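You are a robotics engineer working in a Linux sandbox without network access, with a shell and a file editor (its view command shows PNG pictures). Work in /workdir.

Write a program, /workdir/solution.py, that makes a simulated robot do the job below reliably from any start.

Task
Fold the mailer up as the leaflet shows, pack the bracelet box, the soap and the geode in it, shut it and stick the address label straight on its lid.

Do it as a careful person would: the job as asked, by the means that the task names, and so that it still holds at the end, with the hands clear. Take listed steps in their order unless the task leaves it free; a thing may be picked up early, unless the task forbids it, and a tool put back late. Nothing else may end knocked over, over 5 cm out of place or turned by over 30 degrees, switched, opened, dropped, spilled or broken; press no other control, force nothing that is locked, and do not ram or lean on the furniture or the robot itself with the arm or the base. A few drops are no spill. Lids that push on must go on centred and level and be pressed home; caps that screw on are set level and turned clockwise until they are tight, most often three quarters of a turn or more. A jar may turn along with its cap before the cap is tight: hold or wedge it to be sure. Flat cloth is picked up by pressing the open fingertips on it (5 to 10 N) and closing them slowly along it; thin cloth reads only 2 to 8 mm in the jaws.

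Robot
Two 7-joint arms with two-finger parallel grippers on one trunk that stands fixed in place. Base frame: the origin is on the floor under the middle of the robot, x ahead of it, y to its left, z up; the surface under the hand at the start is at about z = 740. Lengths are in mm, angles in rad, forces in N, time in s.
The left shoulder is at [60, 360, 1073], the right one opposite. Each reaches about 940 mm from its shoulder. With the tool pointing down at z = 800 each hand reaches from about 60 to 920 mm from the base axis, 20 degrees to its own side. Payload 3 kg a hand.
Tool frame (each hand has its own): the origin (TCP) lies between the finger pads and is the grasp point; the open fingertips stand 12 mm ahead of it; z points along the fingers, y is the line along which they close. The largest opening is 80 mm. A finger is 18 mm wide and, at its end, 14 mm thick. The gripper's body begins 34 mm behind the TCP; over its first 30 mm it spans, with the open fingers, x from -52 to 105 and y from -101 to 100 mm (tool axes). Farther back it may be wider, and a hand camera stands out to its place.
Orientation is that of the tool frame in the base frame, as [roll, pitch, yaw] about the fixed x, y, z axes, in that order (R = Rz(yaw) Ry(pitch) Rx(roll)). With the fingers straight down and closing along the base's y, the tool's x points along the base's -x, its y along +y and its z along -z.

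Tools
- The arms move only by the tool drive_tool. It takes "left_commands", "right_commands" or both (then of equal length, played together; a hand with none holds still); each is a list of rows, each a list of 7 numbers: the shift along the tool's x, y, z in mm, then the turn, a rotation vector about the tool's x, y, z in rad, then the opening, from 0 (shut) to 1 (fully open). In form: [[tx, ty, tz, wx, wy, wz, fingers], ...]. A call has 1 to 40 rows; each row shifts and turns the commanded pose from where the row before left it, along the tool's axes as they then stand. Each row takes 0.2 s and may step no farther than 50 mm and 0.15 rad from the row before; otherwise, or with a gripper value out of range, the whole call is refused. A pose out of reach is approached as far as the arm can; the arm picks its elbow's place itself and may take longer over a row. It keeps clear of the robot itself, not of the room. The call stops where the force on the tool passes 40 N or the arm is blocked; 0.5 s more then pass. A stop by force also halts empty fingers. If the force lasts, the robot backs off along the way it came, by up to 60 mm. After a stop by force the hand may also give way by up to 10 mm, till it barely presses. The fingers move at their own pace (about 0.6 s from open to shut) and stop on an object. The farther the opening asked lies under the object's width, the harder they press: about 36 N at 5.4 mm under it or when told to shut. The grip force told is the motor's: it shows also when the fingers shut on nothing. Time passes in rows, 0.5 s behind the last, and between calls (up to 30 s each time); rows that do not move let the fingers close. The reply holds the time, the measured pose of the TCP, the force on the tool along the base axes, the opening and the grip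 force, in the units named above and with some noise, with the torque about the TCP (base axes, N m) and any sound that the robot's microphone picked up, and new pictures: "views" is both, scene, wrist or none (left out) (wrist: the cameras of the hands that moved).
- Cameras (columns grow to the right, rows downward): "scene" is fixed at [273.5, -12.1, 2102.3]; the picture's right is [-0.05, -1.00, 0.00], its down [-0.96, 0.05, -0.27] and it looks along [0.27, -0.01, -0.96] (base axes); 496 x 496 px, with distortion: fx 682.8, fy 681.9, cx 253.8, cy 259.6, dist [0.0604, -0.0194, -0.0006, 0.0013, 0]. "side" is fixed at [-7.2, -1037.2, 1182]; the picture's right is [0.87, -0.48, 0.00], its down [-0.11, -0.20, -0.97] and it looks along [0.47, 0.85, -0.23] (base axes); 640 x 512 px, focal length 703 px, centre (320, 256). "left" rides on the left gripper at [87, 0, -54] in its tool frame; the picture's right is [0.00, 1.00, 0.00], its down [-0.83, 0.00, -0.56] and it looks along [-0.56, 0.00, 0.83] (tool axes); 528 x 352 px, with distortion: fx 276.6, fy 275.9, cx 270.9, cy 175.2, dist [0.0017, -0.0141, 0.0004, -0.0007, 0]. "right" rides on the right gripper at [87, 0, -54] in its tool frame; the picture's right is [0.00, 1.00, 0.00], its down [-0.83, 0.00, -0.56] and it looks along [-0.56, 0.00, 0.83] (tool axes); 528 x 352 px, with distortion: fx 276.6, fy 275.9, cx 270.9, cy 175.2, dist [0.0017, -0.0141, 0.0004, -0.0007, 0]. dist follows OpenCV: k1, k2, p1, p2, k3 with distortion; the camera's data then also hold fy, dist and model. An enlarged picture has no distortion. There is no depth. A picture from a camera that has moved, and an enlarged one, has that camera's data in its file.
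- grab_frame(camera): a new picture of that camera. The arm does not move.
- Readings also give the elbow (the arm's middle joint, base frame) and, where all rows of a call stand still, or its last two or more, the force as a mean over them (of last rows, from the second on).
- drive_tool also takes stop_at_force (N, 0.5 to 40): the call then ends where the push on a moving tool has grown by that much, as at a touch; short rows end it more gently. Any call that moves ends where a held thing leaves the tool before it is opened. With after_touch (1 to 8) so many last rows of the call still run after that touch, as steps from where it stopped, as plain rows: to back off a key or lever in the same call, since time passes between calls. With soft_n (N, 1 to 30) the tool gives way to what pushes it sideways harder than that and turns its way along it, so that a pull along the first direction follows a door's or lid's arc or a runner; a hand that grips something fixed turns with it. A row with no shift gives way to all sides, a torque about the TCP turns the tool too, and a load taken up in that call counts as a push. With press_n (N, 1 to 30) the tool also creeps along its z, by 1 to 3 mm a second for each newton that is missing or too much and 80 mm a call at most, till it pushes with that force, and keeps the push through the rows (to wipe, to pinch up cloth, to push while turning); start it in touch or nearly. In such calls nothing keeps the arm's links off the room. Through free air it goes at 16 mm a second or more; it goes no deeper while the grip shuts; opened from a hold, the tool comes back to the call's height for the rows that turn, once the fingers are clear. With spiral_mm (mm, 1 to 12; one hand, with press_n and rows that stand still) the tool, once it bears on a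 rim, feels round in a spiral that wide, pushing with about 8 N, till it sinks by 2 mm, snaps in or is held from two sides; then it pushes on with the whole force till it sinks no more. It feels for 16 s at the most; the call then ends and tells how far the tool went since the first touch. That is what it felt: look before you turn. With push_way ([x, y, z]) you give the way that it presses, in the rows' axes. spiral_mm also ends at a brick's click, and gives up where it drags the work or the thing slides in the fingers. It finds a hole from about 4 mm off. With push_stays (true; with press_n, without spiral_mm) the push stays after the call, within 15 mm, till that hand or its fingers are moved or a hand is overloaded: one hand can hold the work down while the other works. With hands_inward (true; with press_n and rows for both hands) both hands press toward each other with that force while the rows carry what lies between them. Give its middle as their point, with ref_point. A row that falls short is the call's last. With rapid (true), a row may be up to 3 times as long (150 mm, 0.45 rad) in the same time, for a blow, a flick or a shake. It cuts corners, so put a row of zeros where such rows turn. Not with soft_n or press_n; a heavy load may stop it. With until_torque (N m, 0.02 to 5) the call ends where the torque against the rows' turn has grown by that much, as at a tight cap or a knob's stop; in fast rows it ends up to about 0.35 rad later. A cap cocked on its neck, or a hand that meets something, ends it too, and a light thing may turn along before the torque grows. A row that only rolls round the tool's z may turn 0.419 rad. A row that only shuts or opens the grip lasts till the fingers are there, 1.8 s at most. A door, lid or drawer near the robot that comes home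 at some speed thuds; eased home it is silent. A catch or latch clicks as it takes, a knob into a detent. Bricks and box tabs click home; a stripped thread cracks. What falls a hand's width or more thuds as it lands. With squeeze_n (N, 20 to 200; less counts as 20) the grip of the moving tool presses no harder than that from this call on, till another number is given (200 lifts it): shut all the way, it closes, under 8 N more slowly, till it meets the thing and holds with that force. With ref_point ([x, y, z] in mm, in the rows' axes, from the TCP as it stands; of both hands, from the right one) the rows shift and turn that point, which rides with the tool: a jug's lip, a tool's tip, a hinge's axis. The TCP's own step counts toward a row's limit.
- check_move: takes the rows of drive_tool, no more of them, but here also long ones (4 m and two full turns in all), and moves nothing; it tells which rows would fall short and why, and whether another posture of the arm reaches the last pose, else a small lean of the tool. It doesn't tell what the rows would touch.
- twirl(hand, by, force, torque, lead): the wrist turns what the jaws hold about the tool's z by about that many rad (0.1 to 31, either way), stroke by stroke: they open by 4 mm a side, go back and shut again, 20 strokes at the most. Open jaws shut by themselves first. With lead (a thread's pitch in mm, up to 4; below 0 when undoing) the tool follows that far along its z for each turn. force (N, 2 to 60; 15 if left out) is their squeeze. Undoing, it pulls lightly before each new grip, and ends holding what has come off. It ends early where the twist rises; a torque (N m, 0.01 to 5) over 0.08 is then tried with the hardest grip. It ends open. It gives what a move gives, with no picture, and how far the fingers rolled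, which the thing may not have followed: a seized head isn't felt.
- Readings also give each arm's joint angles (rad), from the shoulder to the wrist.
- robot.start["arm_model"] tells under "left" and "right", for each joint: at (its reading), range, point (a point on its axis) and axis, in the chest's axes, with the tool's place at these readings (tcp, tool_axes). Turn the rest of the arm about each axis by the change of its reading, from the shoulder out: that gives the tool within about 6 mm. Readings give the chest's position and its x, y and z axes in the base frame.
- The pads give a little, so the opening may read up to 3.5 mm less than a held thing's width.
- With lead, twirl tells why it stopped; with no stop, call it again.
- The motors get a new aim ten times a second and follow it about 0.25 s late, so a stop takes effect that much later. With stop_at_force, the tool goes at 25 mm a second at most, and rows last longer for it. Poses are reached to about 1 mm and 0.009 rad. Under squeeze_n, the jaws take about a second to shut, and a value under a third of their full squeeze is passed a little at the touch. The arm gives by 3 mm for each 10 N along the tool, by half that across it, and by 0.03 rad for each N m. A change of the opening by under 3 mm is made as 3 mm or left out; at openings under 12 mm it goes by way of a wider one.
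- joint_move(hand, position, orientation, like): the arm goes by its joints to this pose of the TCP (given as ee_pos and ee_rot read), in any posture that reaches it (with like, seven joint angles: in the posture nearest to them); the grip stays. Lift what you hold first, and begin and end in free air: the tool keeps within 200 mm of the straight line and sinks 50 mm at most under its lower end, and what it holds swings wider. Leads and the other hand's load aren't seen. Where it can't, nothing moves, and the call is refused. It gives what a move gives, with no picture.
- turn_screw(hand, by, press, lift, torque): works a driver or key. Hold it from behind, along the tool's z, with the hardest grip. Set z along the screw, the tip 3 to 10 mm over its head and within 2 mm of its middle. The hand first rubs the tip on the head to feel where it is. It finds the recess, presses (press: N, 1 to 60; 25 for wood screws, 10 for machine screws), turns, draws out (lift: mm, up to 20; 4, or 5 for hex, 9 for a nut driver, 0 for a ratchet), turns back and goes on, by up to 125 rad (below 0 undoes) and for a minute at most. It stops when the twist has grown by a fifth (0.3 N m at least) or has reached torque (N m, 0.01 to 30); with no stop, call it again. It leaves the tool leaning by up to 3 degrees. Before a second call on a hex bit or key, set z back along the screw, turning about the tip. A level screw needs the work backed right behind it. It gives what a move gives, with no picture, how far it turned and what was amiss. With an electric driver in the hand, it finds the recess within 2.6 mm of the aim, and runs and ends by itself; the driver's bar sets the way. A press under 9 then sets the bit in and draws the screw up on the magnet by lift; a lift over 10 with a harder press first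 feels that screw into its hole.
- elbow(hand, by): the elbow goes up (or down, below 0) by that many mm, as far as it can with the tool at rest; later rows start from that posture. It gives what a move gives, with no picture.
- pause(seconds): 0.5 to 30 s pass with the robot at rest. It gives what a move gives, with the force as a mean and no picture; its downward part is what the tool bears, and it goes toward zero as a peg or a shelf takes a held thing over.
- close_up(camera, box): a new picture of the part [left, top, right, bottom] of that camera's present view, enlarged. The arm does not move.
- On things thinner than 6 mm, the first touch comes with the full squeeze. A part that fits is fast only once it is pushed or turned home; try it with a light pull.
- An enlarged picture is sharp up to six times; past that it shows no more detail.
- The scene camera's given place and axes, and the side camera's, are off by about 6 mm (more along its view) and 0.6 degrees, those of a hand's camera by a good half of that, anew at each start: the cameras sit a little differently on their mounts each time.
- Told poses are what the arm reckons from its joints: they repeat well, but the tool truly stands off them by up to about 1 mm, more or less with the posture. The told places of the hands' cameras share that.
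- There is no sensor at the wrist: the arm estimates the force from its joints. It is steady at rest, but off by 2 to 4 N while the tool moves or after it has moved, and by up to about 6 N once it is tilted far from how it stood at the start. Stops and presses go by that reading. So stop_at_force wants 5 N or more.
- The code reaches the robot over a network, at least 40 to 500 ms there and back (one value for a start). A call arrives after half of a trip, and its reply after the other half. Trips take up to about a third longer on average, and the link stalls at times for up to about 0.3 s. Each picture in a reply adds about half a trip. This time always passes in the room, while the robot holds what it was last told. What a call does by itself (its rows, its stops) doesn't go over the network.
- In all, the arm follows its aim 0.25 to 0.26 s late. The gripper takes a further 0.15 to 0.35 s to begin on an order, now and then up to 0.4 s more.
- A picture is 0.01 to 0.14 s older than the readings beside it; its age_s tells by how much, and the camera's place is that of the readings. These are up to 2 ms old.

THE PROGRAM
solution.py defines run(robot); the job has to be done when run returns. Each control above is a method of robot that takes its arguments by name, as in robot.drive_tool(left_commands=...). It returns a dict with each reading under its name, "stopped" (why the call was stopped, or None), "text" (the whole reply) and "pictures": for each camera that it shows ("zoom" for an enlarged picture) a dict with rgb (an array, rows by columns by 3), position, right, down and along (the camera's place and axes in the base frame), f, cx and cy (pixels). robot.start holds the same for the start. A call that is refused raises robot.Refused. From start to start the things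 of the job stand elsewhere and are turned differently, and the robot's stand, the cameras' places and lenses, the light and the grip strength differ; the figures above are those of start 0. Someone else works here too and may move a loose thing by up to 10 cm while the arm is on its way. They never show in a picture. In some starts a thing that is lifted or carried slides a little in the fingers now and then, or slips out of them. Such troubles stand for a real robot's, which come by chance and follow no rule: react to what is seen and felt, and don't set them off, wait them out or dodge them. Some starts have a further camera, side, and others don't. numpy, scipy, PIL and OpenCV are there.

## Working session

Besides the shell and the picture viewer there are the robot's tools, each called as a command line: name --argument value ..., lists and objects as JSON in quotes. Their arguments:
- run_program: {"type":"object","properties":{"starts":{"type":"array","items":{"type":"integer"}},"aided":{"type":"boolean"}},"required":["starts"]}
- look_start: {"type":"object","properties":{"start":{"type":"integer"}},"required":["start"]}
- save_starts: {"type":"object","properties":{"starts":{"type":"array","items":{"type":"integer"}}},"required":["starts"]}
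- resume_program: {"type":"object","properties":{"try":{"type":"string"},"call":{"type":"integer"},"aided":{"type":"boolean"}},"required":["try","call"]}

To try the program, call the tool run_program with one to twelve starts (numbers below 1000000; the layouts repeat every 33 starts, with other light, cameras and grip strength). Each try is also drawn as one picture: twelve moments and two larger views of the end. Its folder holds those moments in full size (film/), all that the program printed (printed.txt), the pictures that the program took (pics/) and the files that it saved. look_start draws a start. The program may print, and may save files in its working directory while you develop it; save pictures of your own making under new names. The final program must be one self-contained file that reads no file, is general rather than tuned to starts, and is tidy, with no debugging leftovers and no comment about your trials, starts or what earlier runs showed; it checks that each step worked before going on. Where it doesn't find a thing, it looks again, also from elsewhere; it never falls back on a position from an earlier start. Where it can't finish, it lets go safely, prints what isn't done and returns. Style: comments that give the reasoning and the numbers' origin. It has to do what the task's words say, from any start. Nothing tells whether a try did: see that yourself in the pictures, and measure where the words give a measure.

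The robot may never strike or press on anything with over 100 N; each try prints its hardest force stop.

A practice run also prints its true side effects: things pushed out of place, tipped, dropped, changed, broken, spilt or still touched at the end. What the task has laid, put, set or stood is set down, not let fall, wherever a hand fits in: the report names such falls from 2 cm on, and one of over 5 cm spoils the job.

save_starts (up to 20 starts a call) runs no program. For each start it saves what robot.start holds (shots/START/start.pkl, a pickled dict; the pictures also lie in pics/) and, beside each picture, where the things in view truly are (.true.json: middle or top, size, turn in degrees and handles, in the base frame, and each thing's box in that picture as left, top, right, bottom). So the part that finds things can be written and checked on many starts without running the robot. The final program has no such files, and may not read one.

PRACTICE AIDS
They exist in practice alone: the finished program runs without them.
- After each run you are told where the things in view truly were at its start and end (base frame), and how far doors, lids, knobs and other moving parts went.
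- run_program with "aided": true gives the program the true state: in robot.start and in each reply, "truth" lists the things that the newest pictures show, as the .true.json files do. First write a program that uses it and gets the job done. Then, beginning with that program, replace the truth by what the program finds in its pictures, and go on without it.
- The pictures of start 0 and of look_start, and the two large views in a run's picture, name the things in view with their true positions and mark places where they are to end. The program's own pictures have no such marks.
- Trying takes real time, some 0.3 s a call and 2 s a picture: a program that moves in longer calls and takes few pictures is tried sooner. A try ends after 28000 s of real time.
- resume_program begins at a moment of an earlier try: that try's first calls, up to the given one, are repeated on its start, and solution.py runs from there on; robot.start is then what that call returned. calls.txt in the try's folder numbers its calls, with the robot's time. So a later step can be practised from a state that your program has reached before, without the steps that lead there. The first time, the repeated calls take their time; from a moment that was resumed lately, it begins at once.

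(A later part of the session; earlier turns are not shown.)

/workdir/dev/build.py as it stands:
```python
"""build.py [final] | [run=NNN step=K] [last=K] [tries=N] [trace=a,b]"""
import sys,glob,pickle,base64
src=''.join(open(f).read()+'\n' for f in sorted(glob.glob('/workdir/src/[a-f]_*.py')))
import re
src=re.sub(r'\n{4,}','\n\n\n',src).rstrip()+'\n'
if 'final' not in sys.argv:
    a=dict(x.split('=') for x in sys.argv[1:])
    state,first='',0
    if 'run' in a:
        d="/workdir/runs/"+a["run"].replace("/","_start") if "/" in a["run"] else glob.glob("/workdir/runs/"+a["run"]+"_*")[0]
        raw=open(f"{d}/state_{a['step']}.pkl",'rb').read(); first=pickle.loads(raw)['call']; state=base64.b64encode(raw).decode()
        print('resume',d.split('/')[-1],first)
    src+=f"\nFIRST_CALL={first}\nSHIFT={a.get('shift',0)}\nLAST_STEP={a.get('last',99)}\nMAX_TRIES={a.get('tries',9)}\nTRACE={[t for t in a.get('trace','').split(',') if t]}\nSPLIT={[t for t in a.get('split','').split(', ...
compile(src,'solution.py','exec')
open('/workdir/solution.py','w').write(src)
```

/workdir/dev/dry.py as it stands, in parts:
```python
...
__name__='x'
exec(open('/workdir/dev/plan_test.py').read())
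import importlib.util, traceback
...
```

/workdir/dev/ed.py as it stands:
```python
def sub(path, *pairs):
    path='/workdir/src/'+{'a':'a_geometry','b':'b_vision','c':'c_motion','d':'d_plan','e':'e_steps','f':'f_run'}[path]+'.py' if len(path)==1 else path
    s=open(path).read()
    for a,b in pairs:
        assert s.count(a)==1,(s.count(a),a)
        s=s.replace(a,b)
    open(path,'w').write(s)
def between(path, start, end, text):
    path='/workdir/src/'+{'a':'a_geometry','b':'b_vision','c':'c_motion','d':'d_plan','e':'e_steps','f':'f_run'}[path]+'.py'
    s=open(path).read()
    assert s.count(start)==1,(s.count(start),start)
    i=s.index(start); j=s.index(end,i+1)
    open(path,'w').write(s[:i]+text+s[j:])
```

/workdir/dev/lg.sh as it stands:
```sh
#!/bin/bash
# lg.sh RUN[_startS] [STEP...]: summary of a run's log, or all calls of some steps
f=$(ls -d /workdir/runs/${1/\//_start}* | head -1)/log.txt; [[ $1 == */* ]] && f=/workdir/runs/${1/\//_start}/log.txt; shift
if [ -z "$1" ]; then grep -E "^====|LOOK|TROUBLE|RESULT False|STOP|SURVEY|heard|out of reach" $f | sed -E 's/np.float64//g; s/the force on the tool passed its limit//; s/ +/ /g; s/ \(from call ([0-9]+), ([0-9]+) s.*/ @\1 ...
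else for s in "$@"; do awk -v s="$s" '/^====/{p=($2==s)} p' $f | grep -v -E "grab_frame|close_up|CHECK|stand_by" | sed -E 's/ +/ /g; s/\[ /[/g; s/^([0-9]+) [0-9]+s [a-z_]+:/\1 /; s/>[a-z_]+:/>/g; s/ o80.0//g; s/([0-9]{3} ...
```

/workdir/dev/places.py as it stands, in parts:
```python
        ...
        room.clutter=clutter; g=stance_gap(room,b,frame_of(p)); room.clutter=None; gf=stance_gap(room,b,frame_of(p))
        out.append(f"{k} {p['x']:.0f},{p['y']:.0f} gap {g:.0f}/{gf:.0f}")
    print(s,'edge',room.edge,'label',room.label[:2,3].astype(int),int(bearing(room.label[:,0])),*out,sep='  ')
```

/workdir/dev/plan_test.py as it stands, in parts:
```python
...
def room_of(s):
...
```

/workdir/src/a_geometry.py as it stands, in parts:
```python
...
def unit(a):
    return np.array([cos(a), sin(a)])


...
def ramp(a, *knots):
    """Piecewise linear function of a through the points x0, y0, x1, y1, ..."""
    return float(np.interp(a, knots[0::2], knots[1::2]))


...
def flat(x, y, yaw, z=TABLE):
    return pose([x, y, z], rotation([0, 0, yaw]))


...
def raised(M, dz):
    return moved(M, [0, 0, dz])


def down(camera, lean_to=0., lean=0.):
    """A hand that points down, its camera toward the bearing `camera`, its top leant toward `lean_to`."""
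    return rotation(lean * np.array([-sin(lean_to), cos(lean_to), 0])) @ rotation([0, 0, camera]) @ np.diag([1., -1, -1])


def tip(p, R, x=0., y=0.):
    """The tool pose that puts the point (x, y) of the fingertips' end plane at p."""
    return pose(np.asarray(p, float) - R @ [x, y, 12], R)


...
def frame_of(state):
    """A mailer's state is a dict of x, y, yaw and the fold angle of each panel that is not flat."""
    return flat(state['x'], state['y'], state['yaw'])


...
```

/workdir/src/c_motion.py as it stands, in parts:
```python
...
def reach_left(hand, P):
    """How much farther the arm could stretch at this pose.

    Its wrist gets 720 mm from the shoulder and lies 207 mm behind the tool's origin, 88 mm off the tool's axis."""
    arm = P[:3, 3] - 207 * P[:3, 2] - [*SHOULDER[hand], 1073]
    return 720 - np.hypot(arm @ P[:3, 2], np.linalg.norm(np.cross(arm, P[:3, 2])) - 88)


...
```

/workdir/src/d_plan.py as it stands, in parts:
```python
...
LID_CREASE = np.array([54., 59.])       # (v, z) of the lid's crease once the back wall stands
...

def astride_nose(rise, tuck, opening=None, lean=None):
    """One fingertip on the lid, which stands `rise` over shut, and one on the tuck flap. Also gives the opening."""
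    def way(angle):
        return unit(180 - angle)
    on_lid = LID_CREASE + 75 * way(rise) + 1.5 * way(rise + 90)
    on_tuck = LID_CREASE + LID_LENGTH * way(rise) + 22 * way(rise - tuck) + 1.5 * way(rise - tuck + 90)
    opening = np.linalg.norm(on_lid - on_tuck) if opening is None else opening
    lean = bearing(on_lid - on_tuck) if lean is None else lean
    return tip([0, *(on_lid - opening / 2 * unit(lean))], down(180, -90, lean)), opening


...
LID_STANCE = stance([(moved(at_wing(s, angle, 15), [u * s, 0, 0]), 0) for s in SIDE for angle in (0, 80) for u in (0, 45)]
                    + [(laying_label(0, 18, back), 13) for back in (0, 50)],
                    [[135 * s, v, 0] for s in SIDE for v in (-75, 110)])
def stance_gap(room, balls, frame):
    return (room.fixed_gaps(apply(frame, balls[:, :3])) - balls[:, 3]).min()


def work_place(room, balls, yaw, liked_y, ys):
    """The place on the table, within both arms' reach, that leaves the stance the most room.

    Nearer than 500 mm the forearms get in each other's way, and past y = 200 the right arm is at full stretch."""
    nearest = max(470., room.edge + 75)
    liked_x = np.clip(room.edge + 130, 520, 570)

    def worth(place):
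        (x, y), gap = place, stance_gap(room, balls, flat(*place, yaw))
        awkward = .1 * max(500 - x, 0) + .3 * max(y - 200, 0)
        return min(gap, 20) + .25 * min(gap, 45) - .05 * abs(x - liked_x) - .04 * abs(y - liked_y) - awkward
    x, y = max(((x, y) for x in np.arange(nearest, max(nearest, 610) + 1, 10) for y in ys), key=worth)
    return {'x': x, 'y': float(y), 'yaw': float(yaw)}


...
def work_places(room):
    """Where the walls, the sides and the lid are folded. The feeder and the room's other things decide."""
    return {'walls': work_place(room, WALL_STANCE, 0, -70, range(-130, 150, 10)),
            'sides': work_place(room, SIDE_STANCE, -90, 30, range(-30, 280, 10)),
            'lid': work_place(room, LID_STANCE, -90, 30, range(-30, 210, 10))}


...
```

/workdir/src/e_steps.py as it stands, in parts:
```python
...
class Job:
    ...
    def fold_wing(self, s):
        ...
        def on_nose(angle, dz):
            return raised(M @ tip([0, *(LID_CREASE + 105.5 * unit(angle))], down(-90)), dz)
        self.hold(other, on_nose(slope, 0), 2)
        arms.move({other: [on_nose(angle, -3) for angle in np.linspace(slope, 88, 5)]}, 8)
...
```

```bash
cd /workdir && sed -n 1,40p dev/plan_test.py; cat > dev/reach.py <<'EOF'
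# reach left at the work places of all saved layouts
__name__='x'
exec(open('/workdir/dev/plan_test.py').read())
def least(hand,place,poses): return min(reach_left(hand,frame_of(place)@P) for P in poses)
NOSE=raised(tip([0,*(LID_CREASE+105.5*unit(66))],down(-90)),28)
for s in range(33):
    try: room=room_of(s)
    except Exception as e: print(s,'?',repr(e)); continue
    PL=work_places(room)
    w,sd,l=PL['walls'],PL['sides'],PL['lid']
    print(s,'edge',room.edge,*[f"{k} {p['x']:.0f},{p['y']:.0f}" for k,p in PL.items()],f"gap {stance_gap(room,LID_STANCE,frame_of(l)):.0f}",
      f"nose R {least('right',l,[NOSE]):.0f} L {least('left',l,[NOSE]):.0f}", f"at sides R {least('right',sd,[NOSE]):.0f} L {least('left',sd,[NOSE]):.0f} apart {np.hypot(sd['x']-l['x'],sd['y']-l['y']):.0f}",sep='  ')
EOF
timeout 550 python3 dev/reach.py
```

```text
exec(open('/workdir/dev/tv.py').read())
import sys,time
def room_of(s):
    views,tr,st=shot(s)
    room=Room()
    m=tr['mailer']; room.mailer={'x':m['centre'][0],'y':m['centre'][1],'yaw':m['yaw']}
    for n in GOODS:
        if n in tr: room.goods[n]=flat(*tr[n]['centre'][:2],tr[n]['yaw'])
    l=tr['address label']
    room.label=flat(*l['centre'][:2],wrap(l['yaw']+90,-90,180),815)
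    room.chart(views)
    x,y=room.GRID[...,0],room.GRID[...,1]
    hidden=(room.clutter==0)&((x>room.edge+400)|(y>560)|(y<-560))
    room.clutter=ndimage.distance_transform_edt(~hidden)*room.CELL
    return room
def px(p): return np.int32(np.stack([(700-p[...,1])*.3,(1050-p[...,0])*.3],-1))
def drawblank(im,st,col):
    for n,f in panel_frames(st).items(): cv2.polylines(im,[px(apply(f,OUTLINE[n]))],True,col,1)
def drawgood(im,n,f,col):
    a,b=np.array(GOODS[n][:2])/2
    cv2.polylines(im,[px(apply(f,[[a,b,0],[-a,b,0],[-a,-b,0],[a,-b,0]]))],True,col,2)
if __name__=='__main__':
  ims=[]
  for s in map(int,sys.argv[1:]):
    room=room_of(s); t=time.time()
    PL=work_places(room); W,B=PL['walls'],PL['sides']
    t1=time.time(); sl=plan_slides(room,room.mailer,W,False); t2=time.time()
    use=ground_in_use(room,sl,PL)
    im=np.full((270,420,3),255,np.uint8)
    G=px(room.GRID)
    for mask,col in((use==0,(225,225,255)),(room.clutter==0,(150,150,150))):
        for p in G[mask]: cv2.circle(im,tuple(map(int,p)),1,col,-1)
    cv2.line(im,(0,int((1050-room.edge)*.3)),(420,int((1050-room.edge)*.3)),(0,0,0),1)
    F,h=room.feeder(); cv2.fillPoly(im,[px(apply(F,np.array([[1,1,0],[-1,1,0],[-1,-1,0],[1,-1,0]])*h))],(60,60,60))
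    drawblank(im,room.mailer,(0,150,150))
    costs=[];at=room.mailer
    for pair,stop in sl:
        drawblank(im,stop,(255,120,0) if stop is not sl[-1][1] else (0,0,255))
        costs.append(round(slide_cost(room,between(at,stop,9),pair,False))); at=stop
    parks=[]
0  edge  435.0  walls 560,50  sides 520,80  lid 560,60  gap 50  nose R 74 L 136  at sides R 94 L 180 apart 45
1  edge  445.0  walls 520,-10  sides 560,170  lid 520,90  gap 40  nose R 88 L 185  at sides R 6 L 177 apart 89
2  edge  500.0  walls 575,-50  sides 575,70  lid 575,50  gap 49  nose R 68 L 118  at sides R 56 L 127 apart 20
3  edge  400.0  walls 525,-70  sides 525,30  lid 525,30  gap 79  nose R 120 L 152  at sides R 120 L 152 apart 0
4  edge  345.0  walls 490,40  sides 500,140  lid 510,40  gap 51  nose R 126 L 170  at sides R 71 L 223 apart 100
5  edge  345.0  walls 490,-70  sides 510,50  lid 520,30  gap 48  nose R 124 L 156  at sides R 120 L 175 apart 22
6  edge  410.0  walls 535,100  sides 545,200  lid 535,110  gap 46  nose R 64 L 179  at sides R -3 L 200 apart 91
7  edge  390.0  walls 520,-70  sides 520,70  lid 520,30  gap 77  nose R 124 L 156  at sides R 101 L 176 apart 40
8  edge  450.0  walls 565,70  sides 585,190  lid 575,70  gap 46  nose R 56 L 127  at sides R -25 L 159 apart 120
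9  edge  395.0  walls 500,140  sides 480,190  lid 520,180  gap 47  nose R 29 L 218  at sides R 50 L 259 apart 41
10  edge  450.0  walls 545,-40  sides 545,130  lid 535,30  gap 47  nose R 112 L 144  at sides R 44 L 178 apart 100
11  edge  450.0  walls 565,60  sides 575,160  lid 565,60  gap 46  nose R 70 L 131  at sides R 2 L 160 apart 100
12  edge  340.0  walls 520,-30  sides 500,30  lid 520,30  gap 67  nose R 124 L 156  at sides R 140 L 173 apart 20
13  edge  495.0  walls 570,-10  sides 570,120  lid 570,90  gap 44  nose R 49 L 140  at sides R 31 L 151 apart 30
14  edge  435.0  walls 580,30  sides 590,120  lid 600,50  gap 45  nose R 47 L 96  at sides R 15 L 133 apart 71
15  edge  340.0  walls 520,-10  sides 520,80  lid 520,40  gap 50  nose R 118 L 161  at sides R 94 L 180 apart 40
16  edge  450.0  walls 525,10  sides 545,130  lid 565,110  gap 49  nose R 41 L 152  at sides R 44 L 178 apart 28
17  edge  495.0  walls 570,-70  sides 570,90  lid 570,30  gap 47  nose R 83 L 113  at sides R 49 L 140 apart 60
18  edge  395.0  walls 520,70  sides 500,160  lid 520,80  gap 48  nose R 94 L 180  at sides R 57 L 230 apart 82
19  edge  385.0  walls 520,-70  sides 520,50  lid 520,30  gap 50  nose R 124 L 156  at sides R 112 L 166 apart 20
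20  edge  460.0  walls 575,140  sides 575,260  lid 575,160  gap 46  nose R 2 L 160  at sides R -66 L 183 apart 100
21  edge  530.0  walls 605,100  sides 605,210  lid 605,120  gap 50  nose R 3 L 119  at sides R -54 L 145 apart 90
22  edge  410.0  walls 545,50  sides 605,130  lid 535,60  gap 47  nose R 95 L 158  at sides R -3 L 122 apart 99
23  edge  450.0  walls 575,-40  sides 565,80  lid 565,30  gap 71  nose R 87 L 118  at sides R 59 L 140 apart 50
24  edge  450.0  walls 535,-70  sides 565,100  lid 525,30  gap 51  nose R 120 L 152  at sides R 47 L 148 apart 81
25  edge  485.0  walls 570,50  sides 570,160  lid 570,50  gap 45  nose R 72 L 122  at sides R 5 L 165 apart 110
26  edge  445.0  walls 560,50  sides 570,170  lid 570,150  gap 51  nose R 12 L 161  at sides R -1 L 168 apart 20
27  edge  470.0  walls 565,50  sides 545,110  lid 565,60  gap 50  nose R 70 L 131  at sides R 56 L 170 apart 54
28  edge  360.0  walls 520,50  sides 520,150  lid 520,90  gap 46  nose R 88 L 185  at sides R 49 L 208 apart 60
29  edge  445.0  walls 570,10  sides 570,120  lid 570,30  gap 64  nose R 83 L 113  at sides R 31 L 151 apart 90
30 ? FileNotFoundError(2, 'No such file or directory')
31 ? FileNotFoundError(2, 'No such file or directory')
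32 ? FileNotFoundError(2, 'No such file or directory')
```

```bash
cd /workdir && python3 - <<'EOF'
exec(open('/workdir/dev/ed.py').read())
sub('d',('''def astride_nose(rise, tuck''','''def on_lid_edge(angle, lean=0.):
    """Open fingertips on the top edge of the open lid, which rises at `angle`, the hand leant toward the robot."""
    return tip([0, *(LID_CREASE + 105.5 * unit(angle))], down(-90, -90, lean))


def astride_nose(rise, tuck'''))
sub('e',('''            return raised(M @ tip([0, *(LID_CREASE + 105.5 * unit(angle))], down(-90)), dz)
''','''            spare = reach_left(other, raised(M @ on_lid_edge(angle), 28))
            return raised(M @ on_lid_edge(angle, ramp(spare, -20, 12, 15, 0)), dz)      # a degree of lean gains 2.7 mm of reach
'''))
EOF
python3 dev/build.py
```

```text
(no output)
```

run_program --starts '[152,157]' --aided true

```text
start 152: the program ran to its end; ended at 1432 s after 722 calls; force stops 1, the hardest at 40 N; side effects: none; picture: runs/126_start152/film.png
truly, at the start (base frame, mm): mailer middle [631.0, 166.0, 742.0], turned -57.0 degrees; bracelet box middle [627.0, 408.0, 749.0], turned 41.0 degrees; mailer inside top [634.0, 169.0, 743.0], turned -57.0 degrees; soap middle [838.0, 294.0, 752.0], turned 30.0 degrees; geode middle [773.0, 400.0, 749.0], turned 62.0 degrees; address label middle [501.0, -210.0, 815.0], turned -96.0 degrees; mailer left inner wall middle [528.0, 322.0, 742.0], turned to -0.0 degrees (shut 90.0, open 0.0); mailer left wall top middle [545.0, 295.0, 742.0], turned to -0.0 degrees (shut 90.0, open 0.0); mailer right front ear middle [626.0, 27.0, 741.0], turned to -0.0 degrees (shut 90.0, open 0.0); label feeder middle [560.0, -216.0, 777.0], turned -96.0 degrees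; mailer left outer wall middle [563.0, 269.0, 742.0], turned to -0.0 degrees (shut 90.0, open 0.0); mailer left front ear middle [500.0, 216.0, 741.0], turned to -0.0 degrees (shut 90.0, open 0.0); mailer front wall middle [562.0, 121.0, 741.0], turned to 0.0 degrees (shut 90.0, open 0.0); mailer left back ear middle [636.0, 306.0, 742.0], turned to 0.0 degrees (shut 90.0, open 0.0); mailer right outer wall middle [699.0, 64.0, 742.0], turned to -0.0 degrees (shut 90.0, open 0.0); mailer right wall top middle [716.0, 37.0, 742.0], turned to -0.0 degrees (shut 90.0, open 0.0)
truly, at the end (base frame, mm): mailer middle [585.0, 172.0, 741.0], turned -90.0 degrees; bracelet box middle [584.0, 217.0, 752.0], turned 90.0 degrees; mailer inside top [589.0, 172.0, 743.0], turned -90.0 degrees; soap middle [614.0, 151.0, 752.0], turned 0.0 degrees; geode middle [568.0, 145.0, 752.0], turned -8.0 degrees; address label middle [586.0, 160.0, 799.0], turned -89.0 degrees; mailer right wall top middle [585.0, 81.0, 800.0], turned to 87.8 degrees (shut 90.0, open 0.0); mailer left wall top middle [585.0, 262.0, 799.0], turned to 93.5 degrees (shut 90.0, open 0.0); mailer right front ear middle [555.0, 82.0, 769.0], turned to 89.5 degrees (shut 90.0, open 0.0); mailer right lid wing middle [586.0, 89.0, 776.0], turned to 88.9 degrees (shut 90.0, open 0.0); mailer left front ear middle [555.0, 262.0, 769.0], turned to 89.5 degrees (shut 90.0, open 0.0); mailer right outer wall middle [585.0, 78.0, 771.0], turned to 89.5 degrees (shut 90.0, open 0.0); mailer left lid wing middle [586.0, 254.0, 776.0], turned to 88.9 degrees (shut 90.0, open 0.0); mailer left outer wall middle [585.0, 265.0, 771.0], turned to 89.5 degrees (shut 90.0, open 0.0); mailer right inner wall middle [585.0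, 85.0, 771.0], turned to 91.5 degrees (shut 90.0, open 0.0); mailer left inner wall middle [585.0, 258.0, 771.0], turned to 85.8 degrees (shut 90.0, open 0.0)
truly, parts that move: mailer left inner wall turns from 90 (shut) to 0 (open) degrees: -0 at the start, -0.4 to 106.3 on the way, 85.8 at the end; mailer left wall top turns from 90 (shut) to 0 (open) degrees: -0 at the start, -0.4 to 99.1 on the way, 93.5 at the end; mailer right front ear turns from 90 (shut) to 0 (open) degrees: -0 at the start, -6.3 to 141.9 on the way, 89.5 at the end; mailer left outer wall turns from 90 (shut) to 0 (open) degrees: -0 at the start, -0 to 90.4 on the way, 89.5 at the end; mailer left front ear turns from 90 (shut) to 0 (open) degrees: -0 at the start, -6.3 to 141.9 on the way, 89.5 at the end; mailer front wall turns from 90 (shut) to 0 (open) degrees: 0 at the start, 0 to 137.8 on the way, 89.4 at the end; mailer left back ear turns from 90 (shut) to 0 (open) degrees: 0 at the start, 0 to 139.9 on the way, 89.5 at the end; mailer right outer wall turns from 90 (shut) to 0 (open) degrees: -0 at the start, -0 to 90.4 on the way, 89.5 at the end
raise the side flaps: not right yet
ALL DONE
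722 calls, 1430 s, real 1268 s

start 157: the program ran to its end; ended at 1258 s after 775 calls; force stops 1, the hardest at 40 N; side effects: none; picture: runs/126_start157/film.png
truly, at the start (base frame, mm): mailer middle [458.0, -9.0, 742.0], turned -128.0 degrees; bracelet box middle [363.0, 339.0, 749.0], turned 18.0 degrees; mailer inside top [461.0, -12.0, 743.0], turned -128.0 degrees; soap middle [678.0, 131.0, 749.0], turned 31.0 degrees; geode middle [525.0, 234.0, 749.0], turned -88.0 degrees; address label middle [527.0, -384.0, 815.0], turned -56.0 degrees; label feeder middle [577.0, -351.0, 777.0], turned -56.0 degrees; mailer left inner wall middle [573.0, 138.0, 742.0], turned to -0.0 degrees (shut 90.0, open 0.0); mailer left front ear middle [463.0, 130.0, 742.0], turned to -0.0 degrees (shut 90.0, open 0.0); mailer left wall top middle [553.0, 113.0, 742.0], turned to -0.0 degrees (shut 90.0, open 0.0); mailer right lid wing middle [524.0, -192.0, 742.0], turned to -0.0 degrees (shut 90.0, open 0.0); mailer tuck flap middle [648.0, -159.0, 741.0], turned to 0.0 degrees (shut 90.0, open 0.0); mailer left outer wall middle [533.0, 87.0, 742.0], turned to -0.0 degrees (shut 90.0, open 0.0); mailer lid middle [587.0, -111.0, 742.0], turned to 0.0 degrees (shut 90.0, open 0.0); red candle middle [469.0, 554.0, 774.0], turned -90.0 degrees; mailer right back ear middle [452.0, -149.0, 742.0], turned to -0.0 degrees (shut 90.0, open 0.0)
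truly, at the end (base frame, mm): mailer middle [534.0, 70.0, 741.0], turned -89.0 degrees; bracelet box middle [536.0, 115.0, 752.0], turned 90.0 degrees; mailer inside top [538.0, 70.0, 743.0], turned -89.0 degrees; soap middle [561.0, 49.0, 752.0], turned 0.0 degrees; geode middle [513.0, 44.0, 752.0], turned 172.0 degrees; address label middle [534.0, 57.0, 800.0], turned -89.0 degrees; mailer left wall top middle [533.0, 160.0, 799.0], turned to 93.4 degrees (shut 90.0, open 0.0); mailer right wall top middle [535.0, -21.0, 799.0], turned to 92.4 degrees (shut 90.0, open 0.0); mailer left lid wing middle [533.0, 152.0, 777.0], turned to 88.9 degrees (shut 90.0, open 0.0); mailer left front ear middle [502.0, 159.0, 769.0], turned to 89.5 degrees (shut 90.0, open 0.0); mailer right lid wing middle [535.0, -13.0, 777.0], turned to 88.9 degrees (shut 90.0, open 0.0); mailer right front ear middle [504.0, -21.0, 769.0], turned to 89.5 degrees (shut 90.0, open 0.0); mailer left outer wall middle [533.0, 163.0, 771.0], turned to 89.5 degrees (shut 90.0, open 0.0); mailer right outer wall middle [535.0, -24.0, 771.0], turned to 89.5 degrees (shut 90.0, open 0.0); mailer left inner wall middle [533.0, 156.0, 771.0], turned to 85.9 degrees (shut 90.0, open 0.0); mailer right inner wall middle [535.0, -17.0, 771.0], turned to 86.9 degrees (shut 90.0, open 0.0)
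truly, parts that move: mailer left inner wall turns from 90 (shut) to 0 (open) degrees: -0 at the start, -0 to 105 on the way, 85.9 at the end; mailer left front ear turns from 90 (shut) to 0 (open) degrees: -0 at the start, -8.4 to 142.9 on the way, 89.5 at the end; mailer left wall top turns from 90 (shut) to 0 (open) degrees: -0 at the start, -0.4 to 98.5 on the way, 93.4 at the end; mailer right lid wing turns from 90 (shut) to 0 (open) degrees: -0 at the start, -0 to 150.1 on the way, 88.9 at the end; mailer tuck flap turns from 90 (shut) to 0 (open) degrees: 0 at the start, 0 to 144.9 on the way, 88.1 at the end; mailer left outer wall turns from 90 (shut) to 0 (open) degrees: -0 at the start, -0 to 90.4 on the way, 89.5 at the end; mailer lid turns from 90 (shut) to 0 (open) degrees: 0 at the start, -41.1 to 91.5 on the way, 90.5 at the end; mailer right back ear turns from 90 (shut) to 0 (open) degrees: -0 at the start, -0 to 140.9 on the way, 89.5 at the end
pack the geode: the thing slipped out of the fingers
ALL DONE
775 calls, 1257 s, real 1142 s
```

```bash
cd /workdir && W=170 dev/lg.sh 126/152 | grep -E -A3 "SURVEY|==== (9|13|18) " | cut -c1-200 | head -24; W=140 dev/lg.sh 126/152 18 | head -12
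```

```text
 SURVEY x=631 y=167(+1.3) yaw=-56 edge 445.0 {'walls': {'x': (570.0), 'y': 140.0, 'yaw': 0.0}, 'sides': {'x': (570.0), 'y': 260.0, 'yaw': -90.0}, 'lid': {'x': (570.0), 'y
==== 1 clear the ground @29 30s
 LOOK x=631 y=167(+1.4) yaw=-56 [1.00]
==== 2 slide the blank into place @77 118s
--
==== 9 raise the side flaps @305 640s
 LOOK x=585 y=334 yaw=-89 F=81 B=63 L=-19 T=14 lbe=82 lfe=85 lo=4(+2.7) lt=9(+5.3) li=-11(-10.9) rbe=86 rfe=85 ro=-2 rt=8 [0.99]
 RESULT False
 LOOK x=569 y=260 yaw=-90 F=81 B=62 L=-19 T=15 lbe=83 lfe=85 lo=2 lt=9 li=-8(-7.8) rbe=86(+3.1) rfe=85 ro=1 rt=8(+4.8) ri=-3(-3.2) [0.99]
--
==== 13 draw the box to the middle @467 943s
 LOOK x=570(+2.2) y=170 yaw=-90 L=-21 T=16 [0.98]
==== 14 pack the bracelet box @479 968s
 LOOK x=570(+2.4) y=170(+1.3) yaw=-91 L=-21 T=16 [0.99]
--
==== 18 fold the left wing @573 1134s
 LOOK x=574(+1.8) y=172 yaw=-90 L=-12(+3.3) T=83 lw=86 [0.95]
==== 19 fold the right wing @591 1175s
 LOOK x=574(+1.8) y=172 yaw=-90 L=-12(+3.4) T=83 lw=86 rw=87 [0.95]
==== 18 fold the left wing (from call 573, 1134 s, real 945 s)
575 2032>1676 travel 16 |r [664 172 937.4] F[3 -1 1] o79.5 e-18
576 2032>1677 land 3 |r [665 172 914.9] F[3 0 4] o79.4
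577 2032>1677 land 6 |r [665 172 910.2] F[3 0 7] o79.2 e-20
578 2033 move 9 |r [632 172 917.4] F[4 0 8] o79.4 e-14
579 2034 move 3 |r [633 173 917.2] F[4 0 16] o79.4
581 2037 travel 20 |l [658 341 866.8] F[-1 -2 0] o0.0 e63
582 2039 move 19 |l [598 235 865.5] F[-1 0 -2] o0.0 e65
583 2040 pause pause |l [598 235 865.6] F[-1 -1 -2] o0.0 e65 |r [633 172 917.2] F[4 -1 15] o79.4 e-14
584 2041 move 10 |l [603 324 865.7] F[1 0 -2] o0.0 e61
585 2042>1686>1683 move 3 |r [633 172 917.8] F[2 -1 3] o79.4
586 2042>1687 move 3 |r [633 172 943.6] F[2 -1 -1] o79.5
```

```bash
cd /workdir && W=130 dev/lg.sh 126/152 9 | grep -v -E "travel|swing|straighten" | sed -E 's/ o79\.[0-9]//g; s/ e-?[0-9]+f?//g' | awk 'NR<=15 || /LOOK|RESULT/ || NR>=24' | head -42
```

```text
==== 9 raise the side flaps (from call 305, 640 s, real 563 s)
310 1861 feel 3 |l [569 536 756.7] F[1 2 0] |r [568 -14.9 756.5] F[2 0 1]
311 1861 feel 6 |l [568 536 752.6] F[-1 0 8] |r [568 -15.1 752.5] F[2 0 7]
312 1863 move 1 |l [568 535 753.5] F[1 0 0] |r [568 -13.9 752.8] F[1 -2 2]
313 1864 move 6 |l [569 528 754.1] F[1 10 0] o78.9 |r [568 -7.4 752.8] F[1 -9 4]
314 1869 move 8 |l [569 520 791.9] F[2 4 0] |r [569 0.3 790.6] F[1 -4 -1]
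315 1870 pause pause |l [569 520 791.9] F[2 4 0] |r [569 0.3 790.6] F[1 -4 -1]
316 1871 move 7 |l [569 537 760.4] F[0 0 1] |r [568 -15.6 759.7] F[2 -1 2]
317 1872 move 5 |l [569 537 753.6] F[0 0 -1] |r [568 -16.2 753.1] F[2 -1 1]
318 1873 move 6 |l [569 528 754 ] F[0 7 0] |r [568 -7. 752.7] F[0 -9 2]
319 1874 move 14 |l [569 440 862.4] F[2 0 0] |r [568 80.5 861.2] F[2 0 1]
320 1875 pause pause |l [569 440 862.3] F[2 0 0] |r [568 80.6 861.7] F[2 -1 1]
321 1876 move 11 |l [569 545 833.1] F[1 0 0] |r [568 -24.2 831.6] F[0 -1 0]
 LOOK x=585 y=334 yaw=-89 F=81 B=63 L=-19 T=14 lbe=82 lfe=85 lo=4(+2.7) lt=9(+5.3) li=-11(-10.9) rbe=86 rfe=85 ro=-2 rt=8 [1.7s 0.
 RESULT False
 LOOK x=569 y=260 yaw=-90 F=81 B=62 L=-19 T=15 lbe=83 lfe=85 lo=2 lt=9 li=-8(-7.8) rbe=86(+3.1) rfe=85 ro=1 rt=8(+4.8) ri=-3(-3.2)
346 1863 move 1 |l [570 534 752.4] F[2 0 1] |r [567 -15.3 752.7] F[0 -2 2]
347 1864 move 6 |l [570 527 753 ] F[2 7 0] |r [567 -8.5 752.3] F[3 -10 4]
348 1869 move 8 |l [570 518 791.1] F[3 3 -1] |r [567 0.2 790.7] F[1 -1 1]
349 1870 pause pause |l [570 518 791.1] F[3 2 0] |r [567 0.2 790.8] F[1 -1 1]
350 1871 move 7 |l [570 535 760 ] F[3 1 0] |r [567 -17.2 759.8] F[0 -1 2]
351 1872 move 5 |l [570 535 753.4] F[1 1 1] |r [567 -17.3 753.2] F[4 -1 2]
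352 1873 move 6 |l [570 525 753.5] F[0 6 1] |r [567 -7.7 752.7] F[1 -7 1]
353 1874 move 14 |l [569 437 861.4] F[2 0 0] |r [566 79.2 861.9] F[2 -2 0]
354 1875 pause pause |l [569 438 861.4] F[2 0 -1] |r [567 79. 861.9] F[2 -2 0]
355 1876 move 11 |l [570 543 832.2] F[4 0 -2] |r [567 -25.8 831.6] F[1 0 1]
 LOOK x=564 y=254 yaw=-91 F=80 B=63 L=-18 T=14 lbe=83 lfe=85 lo=30 lt=10(+4.6) li=-6(-7.4) rbe=88(+4.7) rfe=85 ro=38 rt=9(+3.9) ri
 RESULT True
```

```bash
cd /workdir && python3 - <<'EOF'
exec(open('/workdir/dev/ed.py').read())
sub('d',('''def work_place(room, balls, yaw, liked_y, ys):
    """The place on the table, within both arms' reach, that leaves the stance the most room.

    Nearer than 500 mm the forearms get in each other's way, and past y = 200 the right arm is at full stretch."""
''','''def work_place(room, balls, yaw, liked_y, ys, far=()):
    """The place on the table, within both arms' reach, that leaves the stance the most room.

    Nearer than 500 mm the forearms get in each other's way, and past y = 200 the right arm is at full stretch.
    At the poses `far` that arm should have the 25 mm to spare by which the box may stand off its place."""
'''),('''        awkward = .1 * max(500 - x, 0) + .3 * max(y - 200, 0)
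''','''        short = sum(max(25 - reach_left('right', flat(x, y, yaw) @ P), 0) for P in far)
        awkward = .1 * max(500 - x, 0) + .3 * (max(y - 200, 0) + short)
'''),('''range(-30, 210, 10))}''','''range(-30, 210, 10), [raised(on_lid_edge(66), 28)])}     # the open lid leans back by 24 degrees'''))
EOF
python3 dev/build.py final && timeout 550 python3 dev/reach.py | sed -E 's/walls [-0-9,]+  sides [-0-9,]+  //; s/  at sides.*//' | awk '{printf "%s | ", $0} NR%3==0{print ""}'
```

```text
0  edge  435.0  lid 560,60  gap 50  nose R 74 L 136 | 1  edge  445.0  lid 520,90  gap 40  nose R 88 L 185 | 2  edge  500.0  lid 575,50  gap 49  nose R 68 L 118 | 
3  edge  400.0  lid 525,30  gap 79  nose R 120 L 152 | 4  edge  345.0  lid 510,40  gap 51  nose R 126 L 170 | 5  edge  345.0  lid 520,30  gap 48  nose R 124 L 156 | 
6  edge  410.0  lid 535,110  gap 46  nose R 64 L 179 | 7  edge  390.0  lid 520,30  gap 77  nose R 124 L 156 | 8  edge  450.0  lid 575,70  gap 46  nose R 56 L 127 | 
9  edge  395.0  lid 520,180  gap 47  nose R 29 L 218 | 10  edge  450.0  lid 535,30  gap 47  nose R 112 L 144 | 11  edge  450.0  lid 565,60  gap 46  nose R 70 L 131 | 
12  edge  340.0  lid 520,30  gap 67  nose R 124 L 156 | 13  edge  495.0  lid 570,90  gap 44  nose R 49 L 140 | 14  edge  435.0  lid 600,50  gap 45  nose R 47 L 96 | 
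15  edge  340.0  lid 520,40  gap 50  nose R 118 L 161 | 16  edge  450.0  lid 565,110  gap 49  nose R 41 L 152 | 17  edge  495.0  lid 570,30  gap 47  nose R 83 L 113 | 
18  edge  395.0  lid 520,80  gap 48  nose R 94 L 180 | 19  edge  385.0  lid 520,30  gap 50  nose R 124 L 156 | 20  edge  460.0  lid 535,170  gap 46  nose R 25 L 201 | 
21  edge  530.0  lid 605,90  gap 26  nose R 21 L 108 | 22  edge  410.0  lid 535,60  gap 47  nose R 95 L 158 | 23  edge  450.0  lid 565,30  gap 71  nose R 87 L 118 | 
24  edge  450.0  lid 525,30  gap 51  nose R 120 L 152 | 25  edge  485.0  lid 570,50  gap 45  nose R 72 L 122 | 26  edge  445.0  lid 550,140  gap 44  nose R 33 L 177 | 
27  edge  470.0  lid 565,60  gap 50  nose R 70 L 131 | 28  edge  360.0  lid 520,90  gap 46  nose R 88 L 185 | 29  edge  445.0  lid 570,30  gap 64  nose R 83 L 113 | 
30 ? FileNotFoundError(2, 'No such file or directory') | 31 ? FileNotFoundError(2, 'No such file or directory') | 32 ? FileNotFoundError(2, 'No such file or directory') | 
```

```bash
cd /workdir && python3 dev/build.py final && cp solution.py dev/final_v4.py && rm -rf dev/src_v4 && cp -r src dev/src_v4 && diff dev/final_v3.py solution.py | grep -c '^[<>]'
```

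```text
18
```

run_program --starts '[185,186,191,174,218,166,171,173,176,179,187,190]'

```text
start 185: the program ran to its end; ended at 1135 s after 684 calls; force stops 1, the hardest at 40 N; side effects: none; picture: runs/127_start185/film.png
truly, at the start (base frame, mm): mailer middle [631.0, 166.0, 742.0], turned -57.0 degrees; bracelet box middle [627.0, 408.0, 749.0], turned 41.0 degrees; mailer inside top [634.0, 168.0, 743.0], turned -57.0 degrees; soap middle [838.0, 294.0, 752.0], turned 30.0 degrees; geode middle [773.0, 400.0, 749.0], turned 62.0 degrees; address label middle [501.0, -211.0, 815.0], turned -96.0 degrees; mailer right front ear middle [626.0, 26.0, 741.0], turned to -0.0 degrees (shut 90.0, open 0.0); mailer front wall middle [562.0, 120.0, 741.0], turned to 0.0 degrees (shut 90.0, open 0.0); mailer right outer wall middle [699.0, 64.0, 742.0], turned to -0.0 degrees (shut 90.0, open 0.0); mailer right wall top middle [716.0, 37.0, 742.0], turned to -0.0 degrees (shut 90.0, open 0.0); label feeder middle [560.0, -217.0, 777.0], turned -96.0 degrees; mailer right inner wall middle [734.0, 10.0, 742.0], turned to 0.0 degrees (shut 90.0, open 0.0); mailer right back ear middle [762.0, 116.0, 742.0], turned to -0.0 degrees (shut 90.0, open 0.0); mailer left inner wall middle [528.0, 322.0, 742.0], turned to -0.0 degrees (shut 90.0, open 0.0); mailer left front ear middle [500.0, 216.0, 741.0], turned to -0.0 degrees (shut 90.0, open 0.0); mailer back wall middle [700.0, 212.0, 742.0], turned to 0.0 degrees (shut 90.0, open 0.0)
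truly, at the end (base frame, mm): mailer middle [550.0, 174.0, 741.0], turned -89.0 degrees; bracelet box middle [551.0, 220.0, 752.0], turned 91.0 degrees; mailer inside top [554.0, 174.0, 743.0], turned -89.0 degrees; soap middle [579.0, 155.0, 752.0], turned 0.0 degrees; geode middle [532.0, 150.0, 752.0], turned -10.0 degrees; address label middle [551.0, 163.0, 799.0], turned -88.0 degrees; mailer left wall top middle [549.0, 265.0, 799.0], turned to 92.3 degrees (shut 90.0, open 0.0); mailer right wall top middle [551.0, 84.0, 800.0], turned to 86.1 degrees (shut 90.0, open 0.0); mailer left front ear middle [518.0, 264.0, 769.0], turned to 89.5 degrees (shut 90.0, open 0.0); mailer left lid wing middle [550.0, 257.0, 776.0], turned to 88.9 degrees (shut 90.0, open 0.0); mailer left outer wall middle [549.0, 268.0, 771.0], turned to 89.5 degrees (shut 90.0, open 0.0); mailer right front ear middle [520.0, 84.0, 769.0], turned to 89.5 degrees (shut 90.0, open 0.0); mailer right lid wing middle [552.0, 92.0, 776.0], turned to 89.0 degrees (shut 90.0, open 0.0); mailer right outer wall middle [551.0, 81.0, 771.0], turned to 89.5 degrees (shut 90.0, open 0.0); mailer left inner wall middle [549.0, 261.0, 771.0], turned to 87.0 degrees (shut 90.0, open 0.0); mailer right inner wall middle [551.0, 88.0, 771.0], turned to 93.1 degrees (shut 90.0, open 0.0)
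truly, parts that move: mailer right front ear turns from 90 (shut) to 0 (open) degrees: -0 at the start, -7.6 to 140.9 on the way, 89.5 at the end; mailer front wall turns from 90 (shut) to 0 (open) degrees: 0 at the start, 0 to 138.5 on the way, 89.4 at the end; mailer right outer wall turns from 90 (shut) to 0 (open) degrees: -0 at the start, -0.3 to 90.4 on the way, 89.5 at the end; mailer right wall top turns from 90 (shut) to 0 (open) degrees: -0 at the start, -0.3 to 99.1 on the way, 86.1 at the end; mailer right inner wall turns from 90 (shut) to 0 (open) degrees: 0 at the start, 0 to 111.1 on the way, 93.1 at the end; mailer right back ear turns from 90 (shut) to 0 (open) degrees: -0 at the start, -0 to 140.1 on the way, 89.5 at the end; mailer left inner wall turns from 90 (shut) to 0 (open) degrees: -0 at the start, -0 to 107.1 on the way, 87 at the end; mailer left front ear turns from 90 (shut) to 0 (open) degrees: -0 at the start, -7.6 to 142.8 on the way, 89.5 at the end
Done: the mailer is folded, packed, shut and labelled.

start 186: the program ran to its end; ended at 1218 s after 722 calls; force stops 0; side effects: none; picture: runs/127_start186/film.png
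truly, at the start (base frame, mm): mailer middle [482.0, 166.0, 742.0], turned -110.0 degrees; bracelet box middle [579.0, 340.0, 752.0], turned 149.0 degrees; mailer inside top [486.0, 164.0, 743.0], turned -110.0 degrees; soap middle [522.0, 462.0, 749.0], turned 142.0 degrees; geode middle [723.0, 357.0, 749.0], turned 112.0 degrees; address label middle [481.0, -299.0, 815.0], turned -64.0 degrees; mailer right back ear middle [519.0, 31.0, 741.0], turned to 0.0 degrees (shut 90.0, open 0.0); mailer right lid wing middle [601.0, 12.0, 741.0], turned to 0.0 degrees (shut 90.0, open 0.0); mailer right outer wall middle [440.0, 51.0, 742.0], turned to -0.0 degrees (shut 90.0, open 0.0); mailer right wall top middle [428.0, 20.0, 742.0], turned to 0.0 degrees (shut 90.0, open 0.0); mailer back wall middle [560.0, 137.0, 741.0], turned to 0.0 degrees (shut 90.0, open 0.0); mailer right inner wall middle [417.0, -9.0, 742.0], turned to 0.0 degrees (shut 90.0, open 0.0); mailer lid middle [636.0, 108.0, 741.0], turned to -0.0 degrees (shut 90.0, open 0.0); mailer tuck flap middle [709.0, 81.0, 741.0], turned to -0.0 degrees (shut 90.0, open 0.0); mailer right front ear middle [366.0, 87.0, 742.0], turned to -0.0 degrees (shut 90.0, open 0.0); mailer front wall middle [404.0, 194.0, 742.0], turned to -0.0 degrees (shut 90.0, open 0.0)
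truly, at the end (base frame, mm): mailer middle [529.0, 131.0, 741.0], turned -89.0 degrees; bracelet box middle [529.0, 174.0, 752.0], turned 91.0 degrees; mailer inside top [533.0, 131.0, 743.0], turned -89.0 degrees; soap middle [558.0, 109.0, 752.0], turned 1.0 degrees; geode middle [512.0, 107.0, 752.0], turned 6.0 degrees; address label middle [530.0, 119.0, 799.0], turned -89.0 degrees; mailer right wall top middle [530.0, 41.0, 799.0], turned to 90.7 degrees (shut 90.0, open 0.0); mailer left wall top middle [528.0, 221.0, 799.0], turned to 91.9 degrees (shut 90.0, open 0.0); mailer right front ear middle [500.0, 40.0, 769.0], turned to 89.5 degrees (shut 90.0, open 0.0); mailer left front ear middle [497.0, 221.0, 769.0], turned to 89.5 degrees (shut 90.0, open 0.0); mailer right lid wing middle [531.0, 49.0, 776.0], turned to 88.9 degrees (shut 90.0, open 0.0); mailer left lid wing middle [529.0, 213.0, 776.0], turned to 88.9 degrees (shut 90.0, open 0.0); mailer right outer wall middle [530.0, 37.0, 771.0], turned to 89.5 degrees (shut 90.0, open 0.0); mailer left outer wall middle [528.0, 224.0, 771.0], turned to 89.5 degrees (shut 90.0, open 0.0); mailer right inner wall middle [530.0, 45.0, 771.0], turned to 88.6 degrees (shut 90.0, open 0.0); mailer left inner wall middle [528.0, 217.0, 771.0], turned to 87.4 degrees (shut 90.0, open 0.0)
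truly, parts that move: mailer right back ear turns from 90 (shut) to 0 (open) degrees: 0 at the start, 0 to 138.6 on the way, 89.5 at the end; mailer right lid wing turns from 90 (shut) to 0 (open) degrees: 0 at the start, 0 to 148.9 on the way, 88.9 at the end; mailer right outer wall turns from 90 (shut) to 0 (open) degrees: -0 at the start, -0.1 to 90.4 on the way, 89.5 at the end; mailer right wall top turns from 90 (shut) to 0 (open) degrees: 0 at the start, -0.3 to 99.1 on the way, 90.7 at the end; mailer back wall turns from 90 (shut) to 0 (open) degrees: 0 at the start, 0 to 133.1 on the way, 91.2 at the end; mailer right inner wall turns from 90 (shut) to 0 (open) degrees: 0 at the start, 0 to 111 on the way, 88.6 at the end; mailer lid turns from 90 (shut) to 0 (open) degrees: -0 at the start, -40.6 to 91.5 on the way, 91.4 at the end; mailer tuck flap turns from 90 (shut) to 0 (open) degrees: -0 at the start, -0 to 145.8 on the way, 88.2 at the end
Done: the mailer is folded, packed, shut and labelled.

start 191: the program ran to its end; ended at 1244 s after 726 calls; force stops 0; side effects: none; picture: runs/127_start191/film.png
truly, at the start (base frame, mm): mailer middle [596.0, 155.0, 741.0], turned -99.0 degrees; bracelet box middle [586.0, 499.0, 749.0], turned 135.0 degrees; mailer inside top [600.0, 155.0, 743.0], turned -99.0 degrees; soap middle [797.0, 418.0, 749.0], turned -33.0 degrees; geode middle [756.0, 308.0, 749.0], turned -94.0 degrees; address label middle [686.0, -245.0, 815.0], turned -83.0 degrees; mailer right back ear middle [658.0, 30.0, 741.0], turned to 0.0 degrees (shut 90.0, open 0.0); mailer right wall top middle [571.0, 2.0, 741.0], turned to 0.0 degrees (shut 90.0, open 0.0); mailer right inner wall middle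 [565.0, -29.0, 741.0], turned to 0.0 degrees (shut 90.0, open 0.0); mailer right outer wall middle [576.0, 34.0, 741.0], turned to -0.0 degrees (shut 90.0, open 0.0); mailer right lid wing middle [742.0, 27.0, 741.0], turned to 0.0 degrees (shut 90.0, open 0.0); mailer back wall middle [678.0, 142.0, 741.0], turned to -0.0 degrees (shut 90.0, open 0.0); mailer right front ear middle [497.0, 56.0, 741.0], turned to -0.0 degrees (shut 90.0, open 0.0); mailer lid middle [758.0, 129.0, 741.0], turned to -0.0 degrees (shut 90.0, open 0.0); label feeder middle [745.0, -238.0, 777.0], turned -83.0 degrees; mailer left front ear middle [533.0, 281.0, 741.0], turned to -0.0 degrees (shut 90.0, open 0.0)
truly, at the end (base frame, mm): mailer middle [533.0, 33.0, 741.0], turned -89.0 degrees; bracelet box middle [533.0, 78.0, 752.0], turned 91.0 degrees; mailer inside top [537.0, 33.0, 743.0], turned -89.0 degrees; soap middle [562.0, 14.0, 752.0], turned 2.0 degrees; geode middle [517.0, 8.0, 752.0], turned 172.0 degrees; address label middle [535.0, 22.0, 799.0], turned -88.0 degrees; mailer right wall top middle [535.0, -58.0, 800.0], turned to 89.1 degrees (shut 90.0, open 0.0); mailer left wall top middle [531.0, 123.0, 799.0], turned to 91.2 degrees (shut 90.0, open 0.0); mailer right front ear middle [505.0, -58.0, 769.0], turned to 89.5 degrees (shut 90.0, open 0.0); mailer right lid wing middle [536.0, -50.0, 776.0], turned to 88.9 degrees (shut 90.0, open 0.0); mailer left front ear middle [500.0, 122.0, 769.0], turned to 89.5 degrees (shut 90.0, open 0.0); mailer left lid wing middle [532.0, 115.0, 776.0], turned to 88.9 degrees (shut 90.0, open 0.0); mailer right outer wall middle [535.0, -61.0, 771.0], turned to 89.5 degrees (shut 90.0, open 0.0); mailer left outer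 wall middle [531.0, 126.0, 771.0], turned to 89.5 degrees (shut 90.0, open 0.0); mailer right inner wall middle [535.0, -54.0, 771.0], turned to 90.1 degrees (shut 90.0, open 0.0); mailer left inner wall middle [531.0, 119.0, 771.0], turned to 88.1 degrees (shut 90.0, open 0.0)
truly, parts that move: mailer right back ear turns from 90 (shut) to 0 (open) degrees: 0 at the start, 0 to 140.8 on the way, 89.5 at the end; mailer right wall top turns from 90 (shut) to 0 (open) degrees: 0 at the start, -0.3 to 99 on the way, 89.1 at the end; mailer right inner wall turns from 90 (shut) to 0 (open) degrees: 0 at the start, 0 to 110.1 on the way, 90.1 at the end; mailer right outer wall turns from 90 (shut) to 0 (open) degrees: -0 at the start, -0 to 90.4 on the way, 89.5 at the end; mailer right lid wing turns from 90 (shut) to 0 (open) degrees: 0 at the start, 0 to 151.4 on the way, 88.9 at the end; mailer back wall turns from 90 (shut) to 0 (open) degrees: -0 at the start, -0 to 130.8 on the way, 91.1 at the end; mailer right front ear turns from 90 (shut) to 0 (open) degrees: -0 at the start, -7.8 to 141.2 on the way, 89.5 at the end; mailer lid turns from 90 (shut) to 0 (open) degrees: -0 at the start, -41.2 to 91.5 on the way, 91.4 at the end
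clear the ground: the thing slipped out of the fingers
Done: the mailer is folded, packed, shut and labelled.

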